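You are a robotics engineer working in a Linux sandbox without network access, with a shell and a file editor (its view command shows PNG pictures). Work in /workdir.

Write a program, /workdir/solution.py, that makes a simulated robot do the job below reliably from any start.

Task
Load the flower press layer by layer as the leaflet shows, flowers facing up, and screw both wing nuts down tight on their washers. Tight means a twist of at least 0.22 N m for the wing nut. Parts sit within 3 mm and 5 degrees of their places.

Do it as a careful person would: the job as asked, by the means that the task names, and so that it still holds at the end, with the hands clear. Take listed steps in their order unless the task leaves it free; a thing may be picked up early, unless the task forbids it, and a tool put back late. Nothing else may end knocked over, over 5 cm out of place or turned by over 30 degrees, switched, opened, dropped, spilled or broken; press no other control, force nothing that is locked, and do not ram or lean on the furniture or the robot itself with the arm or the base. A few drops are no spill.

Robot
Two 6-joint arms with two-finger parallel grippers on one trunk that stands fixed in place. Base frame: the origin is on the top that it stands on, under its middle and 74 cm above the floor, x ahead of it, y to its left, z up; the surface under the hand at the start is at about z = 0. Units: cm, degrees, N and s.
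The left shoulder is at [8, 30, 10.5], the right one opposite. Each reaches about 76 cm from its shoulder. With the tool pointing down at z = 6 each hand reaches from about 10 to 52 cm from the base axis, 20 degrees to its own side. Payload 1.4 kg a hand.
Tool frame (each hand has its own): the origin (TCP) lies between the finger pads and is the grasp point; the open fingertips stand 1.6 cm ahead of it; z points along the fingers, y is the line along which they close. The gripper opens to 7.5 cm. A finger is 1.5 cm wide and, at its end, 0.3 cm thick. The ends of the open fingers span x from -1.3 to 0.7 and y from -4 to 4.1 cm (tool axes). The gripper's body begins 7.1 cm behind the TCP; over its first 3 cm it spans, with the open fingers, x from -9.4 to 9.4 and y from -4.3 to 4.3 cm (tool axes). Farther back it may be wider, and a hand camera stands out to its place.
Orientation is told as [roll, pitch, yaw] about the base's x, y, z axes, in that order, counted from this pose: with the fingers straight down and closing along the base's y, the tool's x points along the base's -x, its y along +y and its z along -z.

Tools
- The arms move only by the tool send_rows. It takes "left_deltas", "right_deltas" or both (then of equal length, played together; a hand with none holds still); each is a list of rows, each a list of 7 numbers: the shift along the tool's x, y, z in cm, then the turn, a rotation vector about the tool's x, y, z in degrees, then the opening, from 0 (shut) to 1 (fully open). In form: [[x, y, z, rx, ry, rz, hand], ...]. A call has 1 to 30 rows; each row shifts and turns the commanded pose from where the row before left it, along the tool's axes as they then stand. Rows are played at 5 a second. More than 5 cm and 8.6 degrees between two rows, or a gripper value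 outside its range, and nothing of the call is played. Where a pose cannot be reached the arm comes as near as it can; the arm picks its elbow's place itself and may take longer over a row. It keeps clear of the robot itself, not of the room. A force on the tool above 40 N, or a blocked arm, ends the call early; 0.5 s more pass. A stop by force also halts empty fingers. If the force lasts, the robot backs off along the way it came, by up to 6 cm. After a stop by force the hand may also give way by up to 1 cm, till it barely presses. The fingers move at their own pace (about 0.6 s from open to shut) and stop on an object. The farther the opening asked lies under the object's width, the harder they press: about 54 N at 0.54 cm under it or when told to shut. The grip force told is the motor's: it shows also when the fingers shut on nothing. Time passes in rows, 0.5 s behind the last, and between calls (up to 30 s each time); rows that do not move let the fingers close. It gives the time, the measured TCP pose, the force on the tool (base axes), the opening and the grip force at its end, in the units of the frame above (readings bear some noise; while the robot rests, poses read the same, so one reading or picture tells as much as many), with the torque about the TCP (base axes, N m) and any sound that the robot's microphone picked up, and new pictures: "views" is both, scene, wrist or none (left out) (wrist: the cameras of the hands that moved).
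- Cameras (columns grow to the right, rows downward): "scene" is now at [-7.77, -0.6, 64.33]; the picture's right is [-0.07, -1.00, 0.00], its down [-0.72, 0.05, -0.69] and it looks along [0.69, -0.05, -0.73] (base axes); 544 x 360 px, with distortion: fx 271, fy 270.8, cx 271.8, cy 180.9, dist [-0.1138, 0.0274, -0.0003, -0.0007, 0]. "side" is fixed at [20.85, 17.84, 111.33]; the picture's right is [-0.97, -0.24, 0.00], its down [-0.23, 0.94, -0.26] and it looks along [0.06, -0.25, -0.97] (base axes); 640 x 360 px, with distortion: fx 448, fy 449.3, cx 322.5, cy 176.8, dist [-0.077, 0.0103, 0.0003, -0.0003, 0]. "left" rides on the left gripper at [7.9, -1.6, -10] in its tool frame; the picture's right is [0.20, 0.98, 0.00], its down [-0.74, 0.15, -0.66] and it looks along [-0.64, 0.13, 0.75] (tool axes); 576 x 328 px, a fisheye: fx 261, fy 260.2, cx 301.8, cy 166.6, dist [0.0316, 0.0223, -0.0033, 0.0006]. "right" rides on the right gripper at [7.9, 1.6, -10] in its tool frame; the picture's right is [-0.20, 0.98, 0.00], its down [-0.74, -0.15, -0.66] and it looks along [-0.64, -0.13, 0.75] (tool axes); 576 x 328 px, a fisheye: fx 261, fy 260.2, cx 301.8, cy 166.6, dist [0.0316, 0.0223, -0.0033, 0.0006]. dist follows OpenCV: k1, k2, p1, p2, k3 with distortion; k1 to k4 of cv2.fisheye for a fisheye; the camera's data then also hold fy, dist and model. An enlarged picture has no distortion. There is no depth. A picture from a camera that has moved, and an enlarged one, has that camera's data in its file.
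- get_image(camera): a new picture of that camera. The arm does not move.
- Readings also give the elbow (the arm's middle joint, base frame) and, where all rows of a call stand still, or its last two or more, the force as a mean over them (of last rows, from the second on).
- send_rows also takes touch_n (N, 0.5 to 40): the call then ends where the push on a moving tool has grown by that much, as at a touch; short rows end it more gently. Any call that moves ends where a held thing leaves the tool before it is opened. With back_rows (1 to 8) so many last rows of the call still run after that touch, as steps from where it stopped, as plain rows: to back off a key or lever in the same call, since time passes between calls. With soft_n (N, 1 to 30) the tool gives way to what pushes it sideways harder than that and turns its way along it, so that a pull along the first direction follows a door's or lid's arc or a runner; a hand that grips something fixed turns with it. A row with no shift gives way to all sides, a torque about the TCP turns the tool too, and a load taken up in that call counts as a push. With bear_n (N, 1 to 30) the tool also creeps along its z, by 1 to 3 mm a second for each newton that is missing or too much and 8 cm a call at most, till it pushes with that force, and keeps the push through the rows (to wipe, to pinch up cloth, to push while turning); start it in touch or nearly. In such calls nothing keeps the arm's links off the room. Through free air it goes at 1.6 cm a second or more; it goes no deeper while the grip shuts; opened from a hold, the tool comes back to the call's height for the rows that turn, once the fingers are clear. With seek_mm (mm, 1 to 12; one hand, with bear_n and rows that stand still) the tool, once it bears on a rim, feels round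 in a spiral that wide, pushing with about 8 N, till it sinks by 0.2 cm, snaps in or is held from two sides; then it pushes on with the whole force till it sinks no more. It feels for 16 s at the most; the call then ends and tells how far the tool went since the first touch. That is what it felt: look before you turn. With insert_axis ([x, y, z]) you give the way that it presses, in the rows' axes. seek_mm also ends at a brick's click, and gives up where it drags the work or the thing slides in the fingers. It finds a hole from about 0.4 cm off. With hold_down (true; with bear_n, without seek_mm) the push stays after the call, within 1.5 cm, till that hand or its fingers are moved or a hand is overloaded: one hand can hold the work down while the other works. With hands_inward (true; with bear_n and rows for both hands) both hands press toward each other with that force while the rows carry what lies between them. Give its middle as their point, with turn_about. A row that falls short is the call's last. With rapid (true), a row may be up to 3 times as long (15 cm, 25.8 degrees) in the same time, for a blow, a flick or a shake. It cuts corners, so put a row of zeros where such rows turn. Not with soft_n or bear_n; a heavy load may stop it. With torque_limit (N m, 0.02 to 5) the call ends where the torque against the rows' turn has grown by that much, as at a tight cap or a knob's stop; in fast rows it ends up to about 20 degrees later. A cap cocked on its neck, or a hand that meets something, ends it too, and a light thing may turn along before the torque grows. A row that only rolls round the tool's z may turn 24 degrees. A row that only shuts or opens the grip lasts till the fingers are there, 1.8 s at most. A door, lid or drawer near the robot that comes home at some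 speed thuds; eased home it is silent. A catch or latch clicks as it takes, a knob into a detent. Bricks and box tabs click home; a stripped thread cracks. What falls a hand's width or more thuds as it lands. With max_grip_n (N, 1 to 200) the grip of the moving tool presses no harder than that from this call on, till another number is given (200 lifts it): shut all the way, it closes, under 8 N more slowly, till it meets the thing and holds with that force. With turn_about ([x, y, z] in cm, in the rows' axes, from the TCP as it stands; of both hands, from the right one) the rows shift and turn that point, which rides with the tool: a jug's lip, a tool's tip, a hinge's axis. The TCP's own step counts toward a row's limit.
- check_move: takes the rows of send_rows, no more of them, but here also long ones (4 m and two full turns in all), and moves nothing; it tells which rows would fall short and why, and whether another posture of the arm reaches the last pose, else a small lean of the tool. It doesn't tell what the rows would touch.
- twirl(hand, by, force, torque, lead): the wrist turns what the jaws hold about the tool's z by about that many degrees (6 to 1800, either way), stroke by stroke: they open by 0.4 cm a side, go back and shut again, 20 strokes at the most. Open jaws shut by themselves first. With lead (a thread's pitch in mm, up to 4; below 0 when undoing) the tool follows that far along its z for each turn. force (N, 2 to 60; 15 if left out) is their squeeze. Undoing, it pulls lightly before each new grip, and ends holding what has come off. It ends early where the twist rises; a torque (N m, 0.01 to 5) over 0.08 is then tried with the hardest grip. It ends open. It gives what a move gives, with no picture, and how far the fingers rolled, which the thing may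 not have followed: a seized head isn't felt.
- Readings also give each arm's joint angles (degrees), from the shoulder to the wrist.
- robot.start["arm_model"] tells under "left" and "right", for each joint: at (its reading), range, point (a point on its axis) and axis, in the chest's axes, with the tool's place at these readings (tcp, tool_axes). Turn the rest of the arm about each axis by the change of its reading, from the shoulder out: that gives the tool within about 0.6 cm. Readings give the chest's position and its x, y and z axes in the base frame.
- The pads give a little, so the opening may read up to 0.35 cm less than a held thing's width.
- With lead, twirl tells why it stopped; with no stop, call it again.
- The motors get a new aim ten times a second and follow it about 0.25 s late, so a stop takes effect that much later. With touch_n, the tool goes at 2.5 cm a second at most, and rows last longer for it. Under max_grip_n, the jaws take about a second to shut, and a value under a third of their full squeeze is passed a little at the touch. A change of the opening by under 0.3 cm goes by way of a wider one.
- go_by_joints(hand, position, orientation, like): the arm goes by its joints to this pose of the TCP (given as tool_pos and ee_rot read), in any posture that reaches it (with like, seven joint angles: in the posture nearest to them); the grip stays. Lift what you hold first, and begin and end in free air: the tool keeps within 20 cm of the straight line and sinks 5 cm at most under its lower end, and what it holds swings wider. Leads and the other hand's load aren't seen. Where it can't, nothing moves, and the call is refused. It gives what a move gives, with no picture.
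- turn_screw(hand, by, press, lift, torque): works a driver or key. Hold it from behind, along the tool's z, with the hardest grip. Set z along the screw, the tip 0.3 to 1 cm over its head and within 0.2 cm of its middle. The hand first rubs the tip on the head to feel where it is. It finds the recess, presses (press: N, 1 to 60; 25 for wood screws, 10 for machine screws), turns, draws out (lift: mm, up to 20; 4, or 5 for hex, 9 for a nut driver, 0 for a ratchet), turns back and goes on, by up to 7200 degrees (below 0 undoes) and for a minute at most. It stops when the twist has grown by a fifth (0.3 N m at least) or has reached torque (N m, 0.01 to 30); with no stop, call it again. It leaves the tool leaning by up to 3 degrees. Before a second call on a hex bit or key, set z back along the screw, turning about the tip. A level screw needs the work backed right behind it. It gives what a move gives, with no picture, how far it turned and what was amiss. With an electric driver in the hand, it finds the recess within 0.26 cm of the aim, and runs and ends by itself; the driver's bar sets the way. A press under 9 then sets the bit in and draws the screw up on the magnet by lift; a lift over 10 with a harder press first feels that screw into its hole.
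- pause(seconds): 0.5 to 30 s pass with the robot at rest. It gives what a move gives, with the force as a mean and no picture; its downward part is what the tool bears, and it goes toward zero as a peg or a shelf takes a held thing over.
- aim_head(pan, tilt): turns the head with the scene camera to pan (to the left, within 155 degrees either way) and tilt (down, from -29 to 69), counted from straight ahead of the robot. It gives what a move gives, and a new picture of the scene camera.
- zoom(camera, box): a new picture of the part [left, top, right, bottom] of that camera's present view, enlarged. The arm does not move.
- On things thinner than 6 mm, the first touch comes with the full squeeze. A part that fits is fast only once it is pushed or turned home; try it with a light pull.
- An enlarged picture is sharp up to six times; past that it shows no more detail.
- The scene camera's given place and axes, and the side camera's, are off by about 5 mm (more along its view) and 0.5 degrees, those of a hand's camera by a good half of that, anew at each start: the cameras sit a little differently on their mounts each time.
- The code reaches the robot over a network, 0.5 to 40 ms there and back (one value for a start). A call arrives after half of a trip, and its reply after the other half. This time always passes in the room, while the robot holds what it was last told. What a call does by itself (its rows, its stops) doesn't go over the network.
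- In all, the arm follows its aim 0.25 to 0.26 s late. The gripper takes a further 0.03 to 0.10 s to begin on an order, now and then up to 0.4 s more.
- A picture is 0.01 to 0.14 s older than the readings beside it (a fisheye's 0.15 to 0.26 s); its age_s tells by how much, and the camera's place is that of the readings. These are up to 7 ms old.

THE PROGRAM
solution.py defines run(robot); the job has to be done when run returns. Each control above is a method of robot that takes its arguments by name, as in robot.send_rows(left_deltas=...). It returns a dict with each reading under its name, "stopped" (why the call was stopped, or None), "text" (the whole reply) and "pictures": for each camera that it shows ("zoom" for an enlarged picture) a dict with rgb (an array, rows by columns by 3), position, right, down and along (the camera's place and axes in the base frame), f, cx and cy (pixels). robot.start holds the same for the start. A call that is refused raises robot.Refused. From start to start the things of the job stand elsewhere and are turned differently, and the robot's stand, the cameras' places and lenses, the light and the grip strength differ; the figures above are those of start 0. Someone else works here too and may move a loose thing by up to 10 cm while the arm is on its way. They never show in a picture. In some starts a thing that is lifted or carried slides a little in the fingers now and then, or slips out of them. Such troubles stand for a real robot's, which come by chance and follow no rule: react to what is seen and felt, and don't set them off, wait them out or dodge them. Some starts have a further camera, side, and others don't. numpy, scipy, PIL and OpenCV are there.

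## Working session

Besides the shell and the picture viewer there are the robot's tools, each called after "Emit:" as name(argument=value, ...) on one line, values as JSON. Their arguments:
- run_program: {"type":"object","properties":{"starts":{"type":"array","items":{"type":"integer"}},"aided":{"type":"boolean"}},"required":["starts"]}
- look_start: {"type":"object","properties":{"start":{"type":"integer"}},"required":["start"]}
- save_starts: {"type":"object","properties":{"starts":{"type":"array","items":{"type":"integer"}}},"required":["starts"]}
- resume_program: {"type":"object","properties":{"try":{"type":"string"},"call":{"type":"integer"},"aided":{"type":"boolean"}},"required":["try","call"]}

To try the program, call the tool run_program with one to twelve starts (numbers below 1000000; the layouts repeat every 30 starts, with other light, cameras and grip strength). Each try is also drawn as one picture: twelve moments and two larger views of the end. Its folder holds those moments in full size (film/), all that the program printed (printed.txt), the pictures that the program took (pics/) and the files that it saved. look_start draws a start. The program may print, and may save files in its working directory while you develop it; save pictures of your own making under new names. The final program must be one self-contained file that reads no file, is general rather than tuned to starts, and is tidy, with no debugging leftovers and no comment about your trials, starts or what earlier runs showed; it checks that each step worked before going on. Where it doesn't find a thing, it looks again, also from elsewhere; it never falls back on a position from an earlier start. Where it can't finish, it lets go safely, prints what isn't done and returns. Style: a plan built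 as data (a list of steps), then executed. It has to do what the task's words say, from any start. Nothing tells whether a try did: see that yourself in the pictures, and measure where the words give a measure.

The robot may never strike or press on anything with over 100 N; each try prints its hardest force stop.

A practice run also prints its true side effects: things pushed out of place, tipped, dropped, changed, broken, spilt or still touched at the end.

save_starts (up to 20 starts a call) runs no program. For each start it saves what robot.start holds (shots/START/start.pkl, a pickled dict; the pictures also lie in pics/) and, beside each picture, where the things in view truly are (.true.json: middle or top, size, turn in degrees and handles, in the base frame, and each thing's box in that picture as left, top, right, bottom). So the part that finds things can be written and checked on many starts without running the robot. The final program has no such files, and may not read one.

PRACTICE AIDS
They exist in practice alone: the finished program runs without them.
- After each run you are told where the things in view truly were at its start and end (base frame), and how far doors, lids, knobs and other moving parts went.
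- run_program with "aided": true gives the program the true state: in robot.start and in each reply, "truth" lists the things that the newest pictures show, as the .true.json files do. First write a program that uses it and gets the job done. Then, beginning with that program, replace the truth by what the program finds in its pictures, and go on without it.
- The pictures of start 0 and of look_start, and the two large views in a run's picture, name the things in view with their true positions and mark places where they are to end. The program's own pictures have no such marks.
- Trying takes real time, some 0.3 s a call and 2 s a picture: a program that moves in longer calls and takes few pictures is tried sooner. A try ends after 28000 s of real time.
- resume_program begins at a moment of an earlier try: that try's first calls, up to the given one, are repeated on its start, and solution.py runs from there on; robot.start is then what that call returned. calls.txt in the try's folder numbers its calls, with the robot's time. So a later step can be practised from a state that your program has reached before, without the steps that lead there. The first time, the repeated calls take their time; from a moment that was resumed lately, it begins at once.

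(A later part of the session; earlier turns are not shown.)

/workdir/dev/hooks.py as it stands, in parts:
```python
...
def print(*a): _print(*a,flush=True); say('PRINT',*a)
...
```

View /workdir/tmp/s.png

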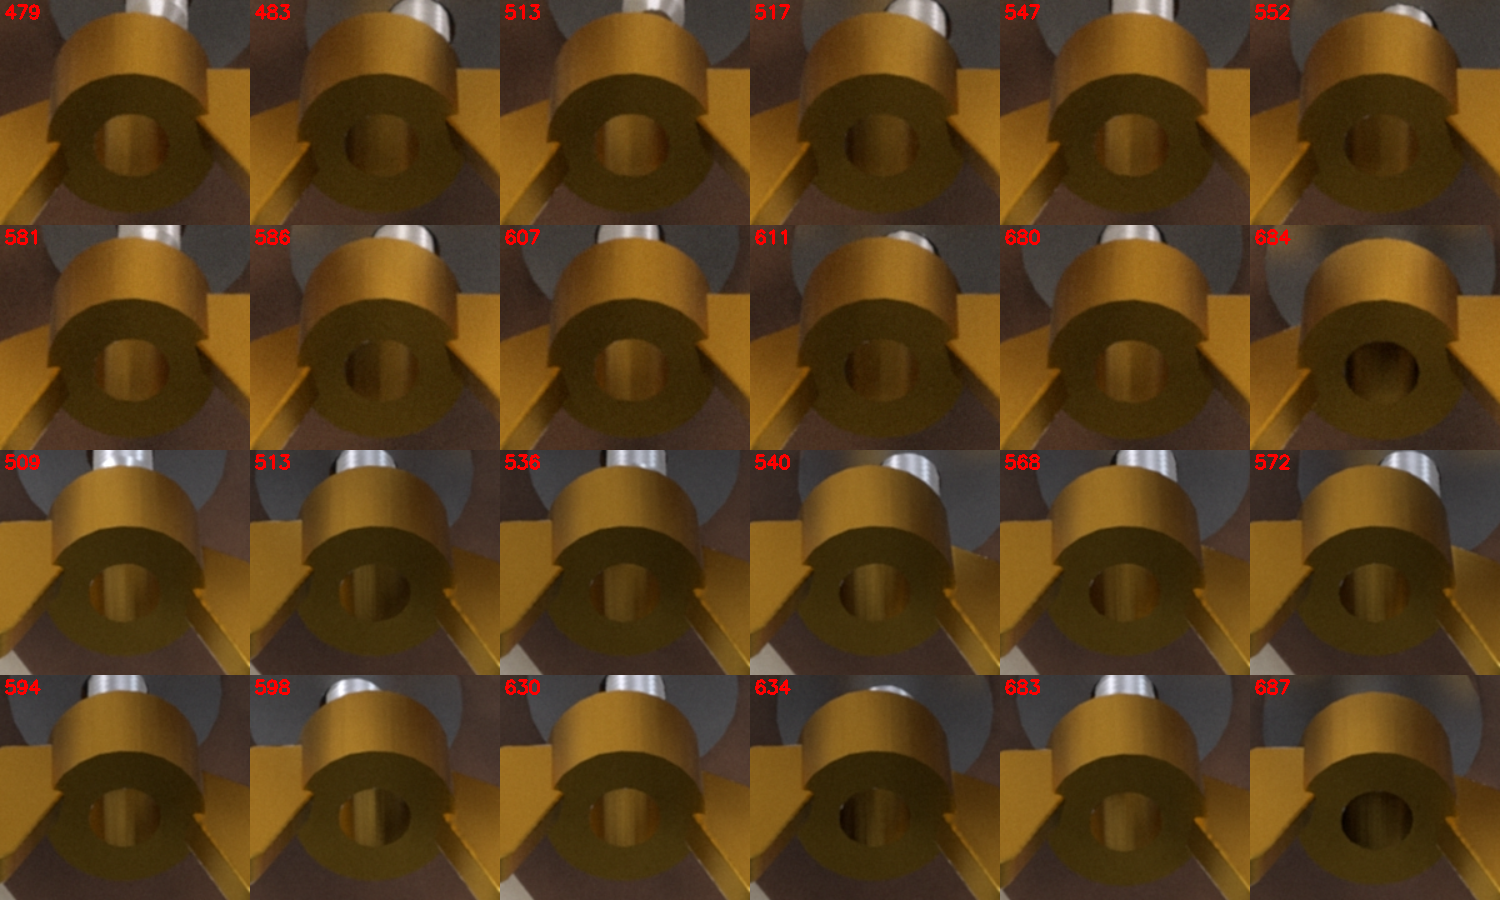

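Emit:
run_program(starts=[3090,3093,3094,3098,3099,3101,3105,3106,3108,3111,3114,3117])

```text
start 3090: the program ran to its end; ended at 1201 s after 633 calls; force stops 0; side effects: none; picture: runs/047_start3090/film.png
truly, at the start (base frame, cm): press card middle [30.7, 12.5, 2.8], turned -90.0 degrees; yellow flower sheet middle [38.9, -38.5, 2.8], turned -90.0 degrees; white blotter middle [38.9, 12.5, 2.8], turned -90.0 degrees; press card middle [22.5, -38.5, 2.8], turned -90.0 degrees; blue flower sheet middle [22.5, 12.5, 2.8], turned -90.0 degrees; white blotter middle [47.1, 12.5, 2.8], turned -90.0 degrees; press plate middle [30.7, -38.5, 3.2], turned -90.0 degrees; press washer middle [26.5, -10.0, 2.9], turned -90.0 degrees; press washer middle [26.5, -16.0, 2.9], turned -90.0 degrees; wing nut middle [25.3, -0.6, 2.9], turned -54.0 degrees; wing nut middle [23.0, -20.3, 2.9], turned 9.0 degrees; press base middle [37.5, -13.0, 5.1], turned -90.0 degrees; drawing board middle [34.5, -13.0, 1.5], turned -90.0 degrees; yellow painting shirt middle [62.1, -28.9, 3.8], its own corners (two of the hem, then the upper outer ends) [[64.4, -25.9, 0.5], [63.4, -31.7, 0.5], [65.3, -38.4, 0.5], [57.8, -23.9, 0.5]], the middle of its top edge [61.7, -32.4, 6.4], 18% lying open; washing basket middle [62.7, -30.0, 3.0], turned -90.0 degrees; flower press leaflet middle [62.7, 14.3, 13.3], turned -88.0 degrees
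truly, at the end (base frame, cm): press card middle [37.6, -12.9, 4.0], turned -90.0 degrees; yellow flower sheet middle [37.6, -12.9, 4.4], turned -90.0 degrees; white blotter middle [37.5, -12.9, 4.8], turned -90.0 degrees; press card middle [37.6, -12.9, 5.2], turned -91.0 degrees; blue flower sheet middle [37.6, -12.9, 5.6], turned -90.0 degrees; white blotter middle [37.4, -12.9, 6.0], turned -90.0 degrees; press plate middle [37.5, -12.9, 6.8], turned -91.0 degrees; press washer middle [37.5, -5.6, 7.5], turned -90.0 degrees; press washer middle [37.6, -20.2, 7.5], turned -91.0 degrees; wing nut middle [37.6, -5.6, 8.7], turned -13.0 degrees; wing nut middle [37.5, -20.2, 8.7], turned -40.0 degrees; flower press leaflet middle [62.7, 14.3, 13.3], turned -88.0 degrees; washing basket middle [62.7, -59.0, 3.0], turned -90.0 degrees; blue painting shirt middle [63.3, -60.1, 3.8], its own corners (two of the hem, then the upper outer ends) [[61.0, -63.1, 0.5], [62.0, -57.3, 0.5], [60.1, -50.6, 0.5], [67.6, -65.1, 0.5]], the middle of its top edge [63.7, -56.6, 6.4], 17% lying open; yellow painting shirt middle [62.1, -28.9, 3.8], its own corners (two of the hem, then the upper outer ends) [[64.4, -25.9, 0.5], [63.4, -31.7, 0.5], [65.3, -38.4, 0.5], [57.8, -23.9, 0.5]], the middle of its top edge [61.7, -32.4, 6.4], 18% lying open; washing basket middle [62.7, -30.0, 3.0], turned -90.0 degrees
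The left nut is tight; the wrist read 0.53 N m.
The right nut is tight; the wrist read 0.58 N m.

start 3093: the program ran to its end; ended at 1225 s after 652 calls; force stops 0; side effects: none; picture: runs/047_start3093/film.png
truly, at the start (base frame, cm): press card middle [30.7, 22.5, 2.8], turned -90.0 degrees; yellow flower sheet middle [38.9, -28.5, 2.8], turned -90.0 degrees; white blotter middle [38.9, 22.5, 2.8], turned -90.0 degrees; press card middle [22.5, -28.5, 2.8], turned -90.0 degrees; blue flower sheet middle [22.5, 22.5, 2.8], turned -90.0 degrees; white blotter middle [47.1, 22.5, 2.8], turned -90.0 degrees; press plate middle [30.7, -28.5, 3.2], turned -90.0 degrees; press washer middle [26.5, 0.0, 2.9], turned -90.0 degrees; press washer middle [26.5, -6.0, 2.9], turned -90.0 degrees; wing nut middle [14.3, 0.8, 0.7], turned -87.0 degrees; wing nut middle [14.2, -11.3, 1.1], turned -159.0 degrees; flower press leaflet middle [63.2, 25.0, 13.3], turned -90.0 degrees; yellow painting shirt middle [62.1, -18.9, 3.8], its own corners (two of the hem, then the upper outer ends) [[64.4, -15.9, 0.5], [63.4, -21.7, 0.5], [65.3, -28.4, 0.5], [57.8, -13.9, 0.5]], the middle of its top edge [61.7, -22.4, 6.4], 18% lying open; washing basket middle [62.7, -20.0, 3.0], turned -90.0 degrees; press base middle [37.5, -3.0, 5.1], turned -90.0 degrees; drawing board middle [34.5, -3.0, 1.5], turned -90.0 degrees
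truly, at the end (base frame, cm): press card middle [37.6, -3.0, 4.0], turned -90.0 degrees; yellow flower sheet middle [37.6, -3.0, 4.4], turned -91.0 degrees; white blotter middle [37.5, -2.9, 4.8], turned -90.0 degrees; press card middle [37.4, -2.9, 5.2], turned -90.0 degrees; blue flower sheet middle [37.5, -2.8, 5.6], turned -90.0 degrees; white blotter middle [37.5, -2.9, 6.0], turned -91.0 degrees; press plate middle [37.5, -3.0, 6.8], turned -91.0 degrees; press washer middle [37.6, 4.3, 7.5], turned -91.0 degrees; press washer middle [37.4, -10.3, 7.5], turned -91.0 degrees; wing nut middle [37.6, 4.3, 8.7], turned 89.0 degrees; wing nut middle [37.4, -10.2, 8.7], turned 165.0 degrees; flower press leaflet middle [63.2, 25.0, 13.3], turned -90.0 degrees; washing basket middle [62.7, -49.0, 3.0], turned -90.0 degrees; blue painting shirt middle [63.3, -50.1, 3.8], its own corners (two of the hem, then the upper outer ends) [[61.0, -53.1, 0.5], [62.0, -47.3, 0.5], [60.1, -40.6, 0.5], [67.6, -55.1, 0.5]], the middle of its top edge [63.7, -46.6, 6.4], 17% lying open; yellow painting shirt middle [62.1, -18.9, 3.8], its own corners (two of the hem, then the upper outer ends) [[64.4, -15.9, 0.5], [63.4, -21.7, 0.5], [65.3, -28.4, 0.5], [57.8, -13.9, 0.5]], the middle of its top edge [61.7, -22.4, 6.4], 18% lying open; washing basket middle [62.7, -20.0, 3.0], turned -90.0 degrees
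The left nut is tight; the wrist read 0.55 N m.
The right nut is tight; the wrist read 0.56 N m.

start 3094: the program ran to its end; ended at 1239 s after 641 calls; force stops 0; side effects: none; picture: runs/047_start3094/film.png
truly, at the start (base frame, cm): press card middle [30.7, 22.5, 2.8], turned -90.0 degrees; yellow flower sheet middle [38.9, -28.5, 2.8], turned -90.0 degrees; white blotter middle [38.9, 22.5, 2.8], turned -90.0 degrees; press card middle [22.5, -28.5, 2.8], turned -90.0 degrees; blue flower sheet middle [22.5, 22.5, 2.8], turned -90.0 degrees; white blotter middle [47.1, 22.5, 2.8], turned -90.0 degrees; press plate middle [30.7, -28.5, 3.2], turned -90.0 degrees; press washer middle [26.5, 0.0, 2.9], turned -90.0 degrees; press washer middle [26.5, -6.0, 2.9], turned -90.0 degrees; wing nut middle [18.6, 8.8, 2.9], turned -139.0 degrees; wing nut middle [28.7, -15.6, 2.9], turned -40.0 degrees; flower press leaflet middle [63.2, 27.7, 13.3], turned -90.0 degrees; yellow painting shirt middle [62.1, -18.9, 3.8], its own corners (two of the hem, then the upper outer ends) [[64.4, -15.9, 0.5], [63.4, -21.7, 0.5], [65.3, -28.4, 0.5], [57.8, -13.9, 0.5]], the middle of its top edge [61.7, -22.4, 6.4], 18% lying open; washing basket middle [62.7, -20.0, 3.0], turned -90.0 degrees; press base middle [37.5, -3.0, 5.1], turned -90.0 degrees; drawing board middle [34.5, -3.0, 1.5], turned -90.0 degrees
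truly, at the end (base frame, cm): press card middle [37.4, -2.9, 4.0], turned -90.0 degrees; yellow flower sheet middle [37.4, -2.8, 4.4], turned -90.0 degrees; white blotter middle [37.5, -2.8, 4.8], turned -90.0 degrees; press card middle [37.5, -2.9, 5.2], turned -91.0 degrees; blue flower sheet middle [37.4, -3.0, 5.6], turned -91.0 degrees; white blotter middle [37.5, -2.8, 6.0], turned -91.0 degrees; press plate middle [37.4, -2.8, 6.8], turned -91.0 degrees; press washer middle [37.6, 4.4, 7.5], turned -94.0 degrees; press washer middle [37.5, -10.2, 7.5], turned -92.0 degrees; wing nut middle [37.6, 4.4, 8.7], turned -87.0 degrees; wing nut middle [37.4, -10.2, 8.7], turned -25.0 degrees; flower press leaflet middle [63.2, 27.7, 13.3], turned -90.0 degrees; washing basket middle [62.7, -49.0, 3.0], turned -90.0 degrees; blue painting shirt middle [63.3, -50.1, 3.8], its own corners (two of the hem, then the upper outer ends) [[61.0, -53.1, 0.5], [62.0, -47.3, 0.5], [60.1, -40.6, 0.5], [67.6, -55.1, 0.5]], the middle of its top edge [63.7, -46.6, 6.4], 17% lying open; yellow painting shirt middle [62.1, -18.9, 3.8], its own corners (two of the hem, then the upper outer ends) [[64.4, -15.9, 0.5], [63.4, -21.7, 0.5], [65.3, -28.4, 0.5], [57.8, -13.9, 0.5]], the middle of its top edge [61.7, -22.4, 6.4], 18% lying open; washing basket middle [62.7, -20.0, 3.0], turned -90.0 degrees
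The left nut is tight; the wrist read 0.54 N m.
The right nut is tight; the wrist read 0.57 N m.

start 3098: the program ran to its end; ended at 1159 s after 611 calls; force stops 0; side effects: none; picture: runs/047_start3098/film.png
truly, at the start (base frame, cm): press card middle [30.7, 22.5, 2.8], turned -90.0 degrees; yellow flower sheet middle [38.9, -28.5, 2.8], turned -90.0 degrees; white blotter middle [38.9, 22.5, 2.8], turned -90.0 degrees; press card middle [22.5, -28.5, 2.8], turned -90.0 degrees; blue flower sheet middle [22.5, 22.5, 2.8], turned -90.0 degrees; white blotter middle [47.1, 22.5, 2.8], turned -90.0 degrees; press plate middle [30.7, -28.5, 3.2], turned -90.0 degrees; press washer middle [26.5, 0.0, 2.9], turned -90.0 degrees; press washer middle [26.5, -6.0, 2.9], turned -90.0 degrees; wing nut middle [24.0, 8.6, 2.9], turned 161.0 degrees; wing nut middle [29.0, -16.2, 2.9], turned -4.0 degrees; flower press leaflet middle [62.3, 25.3, 13.3], turned -90.0 degrees; yellow painting shirt middle [62.1, -18.9, 3.8], its own corners (two of the hem, then the upper outer ends) [[64.4, -15.9, 0.5], [63.4, -21.7, 0.5], [65.3, -28.4, 0.5], [57.8, -13.9, 0.5]], the middle of its top edge [61.7, -22.4, 6.4], 18% lying open; washing basket middle [62.7, -20.0, 3.0], turned -90.0 degrees; press base middle [37.5, -3.0, 5.1], turned -90.0 degrees; drawing board middle [34.5, -3.0, 1.5], turned -90.0 degrees
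truly, at the end (base frame, cm): press card middle [37.5, -3.1, 4.0], turned -91.0 degrees; yellow flower sheet middle [37.5, -2.9, 4.4], turned -91.0 degrees; white blotter middle [37.4, -3.1, 4.8], turned -90.0 degrees; press card middle [37.4, -3.0, 5.2], turned -90.0 degrees; blue flower sheet middle [37.4, -2.9, 5.6], turned -90.0 degrees; white blotter middle [37.5, -2.9, 6.0], turned -90.0 degrees; press plate middle [37.4, -3.0, 6.8], turned -90.0 degrees; press washer middle [37.5, 4.3, 7.5], turned -92.0 degrees; press washer middle [37.5, -10.3, 7.5], turned -88.0 degrees; wing nut middle [37.6, 4.4, 8.7], turned 86.0 degrees; wing nut middle [37.5, -10.2, 8.7], turned -16.0 degrees; flower press leaflet middle [62.3, 25.3, 13.3], turned -90.0 degrees; washing basket middle [62.7, -49.0, 3.0], turned -90.0 degrees; blue painting shirt middle [63.3, -50.1, 3.8], its own corners (two of the hem, then the upper outer ends) [[61.0, -53.1, 0.5], [62.0, -47.3, 0.5], [60.1, -40.6, 0.5], [67.6, -55.1, 0.5]], the middle of its top edge [63.7, -46.6, 6.4], 17% lying open; yellow painting shirt middle [62.1, -18.9, 3.8], its own corners (two of the hem, then the upper outer ends) [[64.4, -15.9, 0.5], [63.4, -21.7, 0.5], [65.3, -28.4, 0.5], [57.8, -13.9, 0.5]], the middle of its top edge [61.7, -22.4, 6.4], 18% lying open; washing basket middle [62.7, -20.0, 3.0], turned -90.0 degrees
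The left nut is tight; the wrist read 0.62 N m.
The right nut is tight; the wrist read 0.56 N m.

start 3099: the program ran to its end; ended at 1201 s after 625 calls; force stops 0; side effects: none; picture: runs/047_start3099/film.png
truly, at the start (base frame, cm): press card middle [30.7, 22.5, 2.8], turned -90.0 degrees; yellow flower sheet middle [38.9, -28.5, 2.8], turned -90.0 degrees; white blotter middle [38.9, 22.5, 2.8], turned -90.0 degrees; press card middle [22.5, -28.5, 2.8], turned -90.0 degrees; blue flower sheet middle [22.5, 22.5, 2.8], turned -90.0 degrees; white blotter middle [47.1, 22.5, 2.8], turned -90.0 degrees; press plate middle [30.7, -28.5, 3.2], turned -90.0 degrees; press washer middle [26.5, 0.0, 2.9], turned -90.0 degrees; press washer middle [26.5, -6.0, 2.9], turned -90.0 degrees; wing nut middle [26.5, 6.0, 2.9], turned 0.0 degrees; wing nut middle [18.3, -15.4, 2.9], turned 51.0 degrees; flower press leaflet middle [62.7, 29.4, 13.3], turned -91.0 degrees; yellow painting shirt middle [62.1, -18.9, 3.8], its own corners (two of the hem, then the upper outer ends) [[64.4, -15.9, 0.5], [63.4, -21.7, 0.5], [65.3, -28.4, 0.5], [57.8, -13.9, 0.5]], the middle of its top edge [61.7, -22.4, 6.4], 18% lying open; washing basket middle [62.7, -20.0, 3.0], turned -90.0 degrees; press base middle [37.5, -3.0, 5.1], turned -90.0 degrees; drawing board middle [34.5, -3.0, 1.5], turned -90.0 degrees
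truly, at the end (base frame, cm): press card middle [37.5, -2.9, 4.0], turned -90.0 degrees; yellow flower sheet middle [37.4, -2.8, 4.4], turned -90.0 degrees; white blotter middle [37.5, -2.9, 4.8], turned -90.0 degrees; press card middle [37.5, -2.8, 5.2], turned -90.0 degrees; blue flower sheet middle [37.5, -2.9, 5.6], turned -90.0 degrees; white blotter middle [37.4, -3.0, 6.0], turned -90.0 degrees; press plate middle [37.4, -2.9, 6.8], turned -90.0 degrees; press washer middle [37.5, 4.4, 7.5], turned -89.0 degrees; press washer middle [37.4, -10.2, 7.5], turned -87.0 degrees; wing nut middle [37.6, 4.4, 8.7], turned 90.0 degrees; wing nut middle [37.4, -10.2, 8.7], turned -18.0 degrees; flower press leaflet middle [62.7, 29.4, 13.3], turned -91.0 degrees; washing basket middle [62.7, -49.0, 3.0], turned -90.0 degrees; blue painting shirt middle [63.3, -50.1, 3.8], its own corners (two of the hem, then the upper outer ends) [[61.0, -53.1, 0.5], [62.0, -47.3, 0.5], [60.1, -40.6, 0.5], [67.6, -55.1, 0.5]], the middle of its top edge [63.7, -46.6, 6.4], 17% lying open; yellow painting shirt middle [62.1, -18.9, 3.8], its own corners (two of the hem, then the upper outer ends) [[64.4, -15.9, 0.5], [63.4, -21.7, 0.5], [65.3, -28.4, 0.5], [57.8, -13.9, 0.5]], the middle of its top edge [61.7, -22.4, 6.4], 18% lying open; washing basket middle [62.7, -20.0, 3.0], turned -90.0 degrees
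The left nut is tight; the wrist read 0.55 N m.
The right nut is tight; the wrist read 0.52 N m.

start 3101: the program ran to its end; ended at 1260 s after 677 calls; force stops 0; side effects: none; picture: runs/047_start3101/film.png
truly, at the start (base frame, cm): press card middle [30.7, 22.5, 2.8], turned -90.0 degrees; yellow flower sheet middle [38.9, -28.5, 2.8], turned -90.0 degrees; white blotter middle [38.9, 22.5, 2.8], turned -90.0 degrees; press card middle [22.5, -28.5, 2.8], turned -90.0 degrees; blue flower sheet middle [22.5, 22.5, 2.8], turned -90.0 degrees; white blotter middle [47.1, 22.5, 2.8], turned -90.0 degrees; press plate middle [30.7, -28.5, 3.2], turned -90.0 degrees; press washer middle [26.5, 0.0, 2.9], turned -90.0 degrees; press washer middle [26.5, -6.0, 2.9], turned -90.0 degrees; wing nut middle [14.0, 8.9, 0.6], turned 87.0 degrees; wing nut middle [20.7, -12.2, 2.9], turned 106.0 degrees; flower press leaflet middle [62.5, 29.8, 13.3], turned -90.0 degrees; yellow painting shirt middle [62.1, -18.9, 3.8], its own corners (two of the hem, then the upper outer ends) [[64.4, -15.9, 0.5], [63.4, -21.7, 0.5], [65.3, -28.4, 0.5], [57.8, -13.9, 0.5]], the middle of its top edge [61.7, -22.4, 6.4], 18% lying open; washing basket middle [62.7, -20.0, 3.0], turned -90.0 degrees; press base middle [37.5, -3.0, 5.1], turned -90.0 degrees; drawing board middle [34.5, -3.0, 1.5], turned -90.0 degrees
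truly, at the end (base frame, cm): press card middle [37.5, -2.8, 4.0], turned -90.0 degrees; yellow flower sheet middle [37.5, -2.8, 4.4], turned -90.0 degrees; white blotter middle [37.5, -2.8, 4.8], turned -90.0 degrees; press card middle [37.5, -2.8, 5.2], turned -90.0 degrees; blue flower sheet middle [37.5, -2.8, 5.6], turned -90.0 degrees; white blotter middle [37.5, -2.8, 6.0], turned -90.0 degrees; press plate middle [37.4, -2.8, 6.8], turned -90.0 degrees; press washer middle [37.5, 4.3, 7.5], turned -91.0 degrees; press washer middle [37.4, -10.2, 7.5], turned -89.0 degrees; wing nut middle [37.6, 4.4, 8.7], turned -91.0 degrees; wing nut middle [37.5, -10.2, 8.7], turned 155.0 degrees; flower press leaflet middle [62.5, 29.8, 13.3], turned -90.0 degrees; washing basket middle [62.7, -49.0, 3.0], turned -90.0 degrees; blue painting shirt middle [63.3, -50.1, 3.8], its own corners (two of the hem, then the upper outer ends) [[61.0, -53.1, 0.5], [62.0, -47.3, 0.5], [60.1, -40.6, 0.5], [67.6, -55.1, 0.5]], the middle of its top edge [63.7, -46.6, 6.4], 17% lying open; yellow painting shirt middle [62.1, -18.9, 3.8], its own corners (two of the hem, then the upper outer ends) [[64.4, -15.9, 0.5], [63.4, -21.7, 0.5], [65.3, -28.4, 0.5], [57.8, -13.9, 0.5]], the middle of its top edge [61.7, -22.4, 6.4], 18% lying open; washing basket middle [62.7, -20.0, 3.0], turned -90.0 degrees
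screw_on nut: the nut is not where it was.
The left nut is tight; the wrist read 0.51 N m.
The right nut is tight; the wrist read 0.55 N m.

start 3105: the program ran to its end; ended at 1333 s after 737 calls; force stops 0; side effects: none; picture: runs/047_start3105/film.png
truly, at the start (base frame, cm): press card middle [30.7, 32.5, 2.8], turned -90.0 degrees; yellow flower sheet middle [38.9, -18.5, 2.8], turned -90.0 degrees; white blotter middle [38.9, 32.5, 2.8], turned -90.0 degrees; press card middle [22.5, -18.5, 2.8], turned -90.0 degrees; blue flower sheet middle [22.5, 32.5, 2.8], turned -90.0 degrees; white blotter middle [47.1, 32.5, 2.8], turned -90.0 degrees; press plate middle [30.7, -18.5, 3.2], turned -90.0 degrees; press washer middle [26.5, 10.0, 2.9], turned -90.0 degrees; press washer middle [26.5, 4.0, 2.9], turned -90.0 degrees; wing nut middle [15.1, 16.1, 1.1], turned 123.0 degrees; wing nut middle [13.3, 2.5, 1.1], turned -146.0 degrees; flower press leaflet middle [62.8, 36.6, 13.3], turned -90.0 degrees; press base middle [37.5, 7.0, 5.1], turned -90.0 degrees; drawing board middle [34.5, 7.0, 1.5], turned -90.0 degrees; washing basket middle [62.7, -39.0, 3.0], turned -90.0 degrees; blue painting shirt middle [63.3, -40.1, 3.8], its own corners (two of the hem, then the upper outer ends) [[61.0, -43.1, 0.5], [62.0, -37.3, 0.5], [60.1, -30.6, 0.5], [67.6, -45.1, 0.5]], the middle of its top edge [63.7, -36.6, 6.4], 17% lying open
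truly, at the end (base frame, cm): press card middle [37.6, 7.2, 4.0], turned -90.0 degrees; yellow flower sheet middle [37.5, 7.1, 4.4], turned -90.0 degrees; white blotter middle [37.5, 7.2, 4.8], turned -90.0 degrees; press card middle [37.5, 7.2, 5.2], turned -90.0 degrees; blue flower sheet middle [37.6, 7.0, 5.6], turned -90.0 degrees; white blotter middle [37.5, 7.1, 6.0], turned -90.0 degrees; press plate middle [37.5, 7.1, 6.8], turned -90.0 degrees; press washer middle [37.5, 14.4, 7.5], turned -91.0 degrees; press washer middle [37.5, -0.2, 7.5], turned -94.0 degrees; wing nut middle [37.6, 14.4, 8.7], turned -77.0 degrees; wing nut middle [37.4, -0.2, 8.7], turned 171.0 degrees; flower press leaflet middle [62.8, 36.6, 13.3], turned -90.0 degrees; washing basket middle [62.7, -39.0, 3.0], turned -90.0 degrees; blue painting shirt middle [63.3, -40.1, 3.8], its own corners (two of the hem, then the upper outer ends) [[61.0, -43.1, 0.5], [62.0, -37.3, 0.5], [60.1, -30.6, 0.5], [67.6, -45.1, 0.5]], the middle of its top edge [63.7, -36.6, 6.4], 17% lying open; yellow painting shirt middle [62.1, -8.9, 3.8], its own corners (two of the hem, then the upper outer ends) [[64.4, -5.9, 0.5], [63.4, -11.7, 0.5], [65.3, -18.4, 0.5], [57.8, -3.9, 0.5]], the middle of its top edge [61.7, -12.4, 6.4], 18% lying open; washing basket middle [62.7, -10.0, 3.0], turned -90.0 degrees
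The left nut is tight; the wrist read 0.53 N m.
The right nut is tight; the wrist read 0.54 N m.

start 3106: the program ran to its end; ended at 1171 s after 603 calls; force stops 0; side effects: none; picture: runs/047_start3106/film.png
truly, at the start (base frame, cm): press card middle [30.7, 22.5, 2.8], turned -90.0 degrees; yellow flower sheet middle [38.9, -28.5, 2.8], turned -90.0 degrees; white blotter middle [38.9, 22.5, 2.8], turned -90.0 degrees; press card middle [22.5, -28.5, 2.8], turned -90.0 degrees; blue flower sheet middle [22.5, 22.5, 2.8], turned -90.0 degrees; white blotter middle [47.1, 22.5, 2.8], turned -90.0 degrees; press plate middle [30.7, -28.5, 3.2], turned -90.0 degrees; press washer middle [26.5, 0.0, 2.9], turned -90.0 degrees; press washer middle [26.5, -6.0, 2.9], turned -90.0 degrees; wing nut middle [28.7, 8.6, 2.9], turned -7.0 degrees; wing nut middle [27.8, -16.2, 2.9], turned 122.0 degrees; flower press leaflet middle [63.0, 27.0, 13.3], turned -90.0 degrees; yellow painting shirt middle [62.1, -18.9, 3.8], its own corners (two of the hem, then the upper outer ends) [[64.4, -15.9, 0.5], [63.4, -21.7, 0.5], [65.3, -28.4, 0.5], [57.8, -13.9, 0.5]], the middle of its top edge [61.7, -22.4, 6.4], 18% lying open; washing basket middle [62.7, -20.0, 3.0], turned -90.0 degrees; press base middle [37.5, -3.0, 5.1], turned -90.0 degrees; drawing board middle [34.5, -3.0, 1.5], turned -90.0 degrees
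truly, at the end (base frame, cm): press card middle [37.6, -3.0, 4.0], turned -90.0 degrees; yellow flower sheet middle [37.5, -3.1, 4.4], turned -91.0 degrees; white blotter middle [37.5, -3.1, 4.8], turned -91.0 degrees; press card middle [37.5, -3.1, 5.2], turned -91.0 degrees; blue flower sheet middle [37.6, -2.9, 5.6], turned -90.0 degrees; white blotter middle [37.5, -2.9, 6.0], turned -90.0 degrees; press plate middle [37.5, -3.1, 6.8], turned -91.0 degrees; press washer middle [37.6, 4.2, 7.5], turned -90.0 degrees; press washer middle [37.5, -10.3, 7.5], turned -89.0 degrees; wing nut middle [37.6, 4.3, 8.7], turned 86.0 degrees; wing nut middle [37.4, -10.3, 8.7], turned 156.0 degrees; flower press leaflet middle [63.0, 27.0, 13.3], turned -90.0 degrees; washing basket middle [62.7, -49.0, 3.0], turned -90.0 degrees; blue painting shirt middle [63.3, -50.1, 3.8], its own corners (two of the hem, then the upper outer ends) [[61.0, -53.1, 0.5], [62.0, -47.3, 0.5], [60.1, -40.6, 0.5], [67.6, -55.1, 0.5]], the middle of its top edge [63.7, -46.6, 6.4], 17% lying open; yellow painting shirt middle [62.1, -18.9, 3.8], its own corners (two of the hem, then the upper outer ends) [[64.4, -15.9, 0.5], [63.4, -21.7, 0.5], [65.3, -28.4, 0.5], [57.8, -13.9, 0.5]], the middle of its top edge [61.7, -22.4, 6.4], 18% lying open; washing basket middle [62.7, -20.0, 3.0], turned -90.0 degrees
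The left nut is tight; the wrist read 0.52 N m.
The right nut is tight; the wrist read 0.54 N m.

start 3108: the program ran to its end; ended at 1253 s after 668 calls; force stops 0; side effects: none; picture: runs/047_start3108/film.png
truly, at the start (base frame, cm): press card middle [30.7, 22.5, 2.8], turned -90.0 degrees; yellow flower sheet middle [38.9, -28.5, 2.8], turned -90.0 degrees; white blotter middle [38.9, 22.5, 2.8], turned -90.0 degrees; press card middle [22.5, -28.5, 2.8], turned -90.0 degrees; blue flower sheet middle [22.5, 22.5, 2.8], turned -90.0 degrees; white blotter middle [47.1, 22.5, 2.8], turned -90.0 degrees; press plate middle [30.7, -28.5, 3.2], turned -90.0 degrees; press washer middle [26.5, 0.0, 2.9], turned -90.0 degrees; press washer middle [26.5, -6.0, 2.9], turned -90.0 degrees; wing nut middle [18.5, 2.1, 2.9], turned -132.0 degrees; wing nut middle [12.6, -13.4, 1.1], turned -103.0 degrees; flower press leaflet middle [63.0, 27.0, 13.3], turned -90.0 degrees; yellow painting shirt middle [62.1, -18.9, 3.8], its own corners (two of the hem, then the upper outer ends) [[64.4, -15.9, 0.5], [63.4, -21.7, 0.5], [65.3, -28.4, 0.5], [57.8, -13.9, 0.5]], the middle of its top edge [61.7, -22.4, 6.4], 18% lying open; washing basket middle [62.7, -20.0, 3.0], turned -90.0 degrees; press base middle [37.5, -3.0, 5.1], turned -90.0 degrees; drawing board middle [34.5, -3.0, 1.5], turned -90.0 degrees
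truly, at the end (base frame, cm): press card middle [37.5, -3.1, 4.0], turned -90.0 degrees; yellow flower sheet middle [37.5, -2.9, 4.4], turned -90.0 degrees; white blotter middle [37.5, -3.1, 4.8], turned -90.0 degrees; press card middle [37.5, -2.9, 5.2], turned -91.0 degrees; blue flower sheet middle [37.5, -3.1, 5.6], turned -91.0 degrees; white blotter middle [37.5, -3.1, 6.0], turned -91.0 degrees; press plate middle [37.4, -3.0, 6.8], turned -91.0 degrees; press washer middle [37.6, 4.2, 7.5], turned -91.0 degrees; press washer middle [37.5, -10.3, 7.5], turned -91.0 degrees; wing nut middle [37.6, 4.3, 8.7], turned -92.0 degrees; wing nut middle [37.4, -10.3, 8.7], turned 161.0 degrees; flower press leaflet middle [63.0, 27.0, 13.3], turned -90.0 degrees; washing basket middle [62.7, -49.0, 3.0], turned -90.0 degrees; blue painting shirt middle [63.3, -50.1, 3.8], its own corners (two of the hem, then the upper outer ends) [[61.0, -53.1, 0.5], [62.0, -47.3, 0.5], [60.1, -40.6, 0.5], [67.6, -55.1, 0.5]], the middle of its top edge [63.7, -46.6, 6.4], 17% lying open; yellow painting shirt middle [62.1, -18.9, 3.8], its own corners (two of the hem, then the upper outer ends) [[64.4, -15.9, 0.5], [63.4, -21.7, 0.5], [65.3, -28.4, 0.5], [57.8, -13.9, 0.5]], the middle of its top edge [61.7, -22.4, 6.4], 18% lying open; washing basket middle [62.7, -20.0, 3.0], turned -90.0 degrees
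The left nut is tight; the wrist read 0.53 N m.
The right nut is tight; the wrist read 0.50 N m.

start 3111: the program ran to its end; ended at 1396 s after 758 calls; force stops 0; side effects: none; picture: runs/047_start3111/film.png
truly, at the start (base frame, cm): press card middle [30.7, 22.5, 2.8], turned -90.0 degrees; yellow flower sheet middle [38.9, -28.5, 2.8], turned -90.0 degrees; white blotter middle [38.9, 22.5, 2.8], turned -90.0 degrees; press card middle [22.5, -28.5, 2.8], turned -90.0 degrees; blue flower sheet middle [22.5, 22.5, 2.8], turned -90.0 degrees; white blotter middle [47.1, 22.5, 2.8], turned -90.0 degrees; press plate middle [30.7, -28.5, 3.2], turned -90.0 degrees; press washer middle [26.5, 0.0, 2.9], turned -90.0 degrees; press washer middle [26.5, -6.0, 2.9], turned -90.0 degrees; wing nut middle [26.6, 9.9, 2.9], turned -157.0 degrees; wing nut middle [15.4, -14.7, 1.1], turned 83.0 degrees; flower press leaflet middle [62.9, 28.9, 13.3], turned -91.0 degrees; yellow painting shirt middle [62.1, -18.9, 3.8], its own corners (two of the hem, then the upper outer ends) [[64.4, -15.9, 0.5], [63.4, -21.7, 0.5], [65.3, -28.4, 0.5], [57.8, -13.9, 0.5]], the middle of its top edge [61.7, -22.4, 6.4], 18% lying open; washing basket middle [62.7, -20.0, 3.0], turned -90.0 degrees; press base middle [37.5, -3.0, 5.1], turned -90.0 degrees; drawing board middle [34.5, -3.0, 1.5], turned -90.0 degrees
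truly, at the end (base frame, cm): press card middle [37.6, -3.1, 4.0], turned -91.0 degrees; yellow flower sheet middle [37.6, -3.1, 4.4], turned -91.0 degrees; white blotter middle [37.6, -2.9, 4.8], turned -90.0 degrees; press card middle [37.6, -2.9, 5.2], turned -90.0 degrees; blue flower sheet middle [37.4, -3.1, 5.6], turned -90.0 degrees; white blotter middle [37.5, -3.1, 6.0], turned -91.0 degrees; press plate middle [37.5, -3.1, 6.8], turned -91.0 degrees; press washer middle [37.5, 4.3, 7.5], turned -92.0 degrees; press washer middle [37.4, -10.2, 7.5], turned -92.0 degrees; wing nut middle [37.6, 4.3, 8.7], turned -93.0 degrees; wing nut middle [37.4, -10.3, 8.7], turned 163.0 degrees; flower press leaflet middle [62.9, 28.9, 13.3], turned -91.0 degrees; washing basket middle [62.7, -49.0, 3.0], turned -90.0 degrees; blue painting shirt middle [63.3, -50.1, 3.8], its own corners (two of the hem, then the upper outer ends) [[61.0, -53.1, 0.5], [62.0, -47.3, 0.5], [60.1, -40.6, 0.5], [67.6, -55.1, 0.5]], the middle of its top edge [63.7, -46.6, 6.4], 17% lying open; yellow painting shirt middle [62.1, -18.9, 3.8], its own corners (two of the hem, then the upper outer ends) [[64.4, -15.9, 0.5], [63.4, -21.7, 0.5], [65.3, -28.4, 0.5], [57.8, -13.9, 0.5]], the middle of its top edge [61.7, -22.4, 6.4], 18% lying open; washing basket middle [62.7, -20.0, 3.0], turned -90.0 degrees
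lay yellow sheet: the yellow sheet is no longer held as it was.
The left nut is tight; the wrist read 0.58 N m.
The right nut is tight; the wrist read 0.52 N m.

start 3114: the program ran to its end; ended at 1227 s after 643 calls; force stops 0; side effects: none; picture: runs/047_start3114/film.png
truly, at the start (base frame, cm): press card middle [30.7, 22.5, 2.8], turned -90.0 degrees; yellow flower sheet middle [38.9, -28.5, 2.8], turned -90.0 degrees; white blotter middle [38.9, 22.5, 2.8], turned -90.0 degrees; press card middle [22.5, -28.5, 2.8], turned -90.0 degrees; blue flower sheet middle [22.5, 22.5, 2.8], turned -90.0 degrees; white blotter middle [47.1, 22.5, 2.8], turned -90.0 degrees; press plate middle [30.7, -28.5, 3.2], turned -90.0 degrees; press washer middle [26.5, 0.0, 2.9], turned -90.0 degrees; press washer middle [26.5, -6.0, 2.9], turned -90.0 degrees; wing nut middle [19.9, 9.2, 2.9], turned -16.0 degrees; wing nut middle [15.6, -12.4, 1.1], turned -27.0 degrees; flower press leaflet middle [62.8, 27.8, 13.3], turned -89.0 degrees; yellow painting shirt middle [62.1, -18.9, 3.8], its own corners (two of the hem, then the upper outer ends) [[64.4, -15.9, 0.5], [63.4, -21.7, 0.5], [65.3, -28.4, 0.5], [57.8, -13.9, 0.5]], the middle of its top edge [61.7, -22.4, 6.4], 18% lying open; washing basket middle [62.7, -20.0, 3.0], turned -90.0 degrees; press base middle [37.5, -3.0, 5.1], turned -90.0 degrees; drawing board middle [34.5, -3.0, 1.5], turned -90.0 degrees
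truly, at the end (base frame, cm): press card middle [37.6, -3.1, 4.0], turned -90.0 degrees; yellow flower sheet middle [37.6, -3.1, 4.4], turned -90.0 degrees; white blotter middle [37.6, -3.0, 4.8], turned -90.0 degrees; press card middle [37.6, -2.9, 5.2], turned -90.0 degrees; blue flower sheet middle [37.4, -2.9, 5.6], turned -90.0 degrees; white blotter middle [37.5, -2.9, 6.0], turned -91.0 degrees; press plate middle [37.5, -2.9, 6.8], turned -91.0 degrees; press washer middle [37.5, 4.4, 7.5], turned -90.0 degrees; press washer middle [37.5, -10.2, 7.5], turned -91.0 degrees; wing nut middle [37.6, 4.3, 8.7], turned 88.0 degrees; wing nut middle [37.4, -10.3, 8.7], turned -20.0 degrees; flower press leaflet middle [62.8, 27.8, 13.3], turned -89.0 degrees; washing basket middle [62.7, -49.0, 3.0], turned -90.0 degrees; blue painting shirt middle [63.3, -50.1, 3.8], its own corners (two of the hem, then the upper outer ends) [[61.0, -53.1, 0.5], [62.0, -47.3, 0.5], [60.1, -40.6, 0.5], [67.6, -55.1, 0.5]], the middle of its top edge [63.7, -46.6, 6.4], 17% lying open; yellow painting shirt middle [62.1, -18.9, 3.8], its own corners (two of the hem, then the upper outer ends) [[64.4, -15.9, 0.5], [63.4, -21.7, 0.5], [65.3, -28.4, 0.5], [57.8, -13.9, 0.5]], the middle of its top edge [61.7, -22.4, 6.4], 18% lying open; washing basket middle [62.7, -20.0, 3.0], turned -90.0 degrees
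screw_on nut: the nut is not where it was.
The left nut is tight; the wrist read 0.53 N m.
The right nut is tight; the wrist read 0.57 N m.

start 3117: the program ran to its end; ended at 1199 s after 640 calls; force stops 0; side effects: none; picture: runs/047_start3117/film.png
truly, at the start (base frame, cm): press card middle [30.7, 22.5, 2.8], turned -90.0 degrees; yellow flower sheet middle [38.9, -28.5, 2.8], turned -90.0 degrees; white blotter middle [38.9, 22.5, 2.8], turned -90.0 degrees; press card middle [22.5, -28.5, 2.8], turned -90.0 degrees; blue flower sheet middle [22.5, 22.5, 2.8], turned -90.0 degrees; white blotter middle [47.1, 22.5, 2.8], turned -90.0 degrees; press plate middle [30.7, -28.5, 3.2], turned -90.0 degrees; press washer middle [26.5, 0.0, 2.9], turned -90.0 degrees; press washer middle [26.5, -6.0, 2.9], turned -90.0 degrees; wing nut middle [15.8, 7.7, 1.1], turned 32.0 degrees; wing nut middle [13.9, -14.5, 1.1], turned 168.0 degrees; flower press leaflet middle [62.9, 29.0, 13.3], turned -90.0 degrees; yellow painting shirt middle [62.1, -18.9, 3.8], its own corners (two of the hem, then the upper outer ends) [[64.4, -15.9, 0.5], [63.4, -21.7, 0.5], [65.3, -28.4, 0.5], [57.8, -13.9, 0.5]], the middle of its top edge [61.7, -22.4, 6.4], 18% lying open; washing basket middle [62.7, -20.0, 3.0], turned -90.0 degrees; press base middle [37.5, -3.0, 5.1], turned -90.0 degrees; drawing board middle [34.5, -3.0, 1.5], turned -90.0 degrees
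truly, at the end (base frame, cm): press card middle [37.5, -2.9, 4.0], turned -91.0 degrees; yellow flower sheet middle [37.6, -2.9, 4.4], turned -91.0 degrees; white blotter middle [37.6, -2.9, 4.8], turned -91.0 degrees; press card middle [37.4, -2.9, 5.2], turned -91.0 degrees; blue flower sheet middle [37.4, -2.9, 5.6], turned -91.0 degrees; white blotter middle [37.5, -2.8, 6.0], turned -90.0 degrees; press plate middle [37.4, -2.9, 6.8], turned -90.0 degrees; press washer middle [37.5, 4.3, 7.5], turned -91.0 degrees; press washer middle [37.5, -10.2, 7.5], turned -91.0 degrees; wing nut middle [37.6, 4.3, 8.7], turned 87.0 degrees; wing nut middle [37.4, -10.3, 8.7], turned 161.0 degrees; flower press leaflet middle [62.9, 29.0, 13.3], turned -90.0 degrees; washing basket middle [62.7, -49.0, 3.0], turned -90.0 degrees; blue painting shirt middle [63.3, -50.1, 3.8], its own corners (two of the hem, then the upper outer ends) [[61.0, -53.1, 0.5], [62.0, -47.3, 0.5], [60.1, -40.6, 0.5], [67.6, -55.1, 0.5]], the middle of its top edge [63.7, -46.6, 6.4], 17% lying open; yellow painting shirt middle [62.1, -18.9, 3.8], its own corners (two of the hem, then the upper outer ends) [[64.4, -15.9, 0.5], [63.4, -21.7, 0.5], [65.3, -28.4, 0.5], [57.8, -13.9, 0.5]], the middle of its top edge [61.7, -22.4, 6.4], 18% lying open; washing basket middle [62.7, -20.0, 3.0], turned -90.0 degrees
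The left nut is tight; the wrist read 0.59 N m.
The right nut is tight; the wrist read 0.52 N m.
```

```bash
cd /workdir && cmp solution.py tmp/final_v3.py && echo same && python3 -c "import ast;ast.parse(open('solution.py').read());print('ok')" && wc -l solution.py && ls runs/047_start3111 && cat runs/047_start3111/printed.txt | tail -60
```

```text
same
ok
2128 solution.py
calls.txt
film
film.png
pics
printed.txt
solution.py
lay yellow sheet: the yellow sheet is no longer held as it was.
The left nut is tight; the wrist read 0.58 N m.
The right nut is tight; the wrist read 0.52 N m.
```

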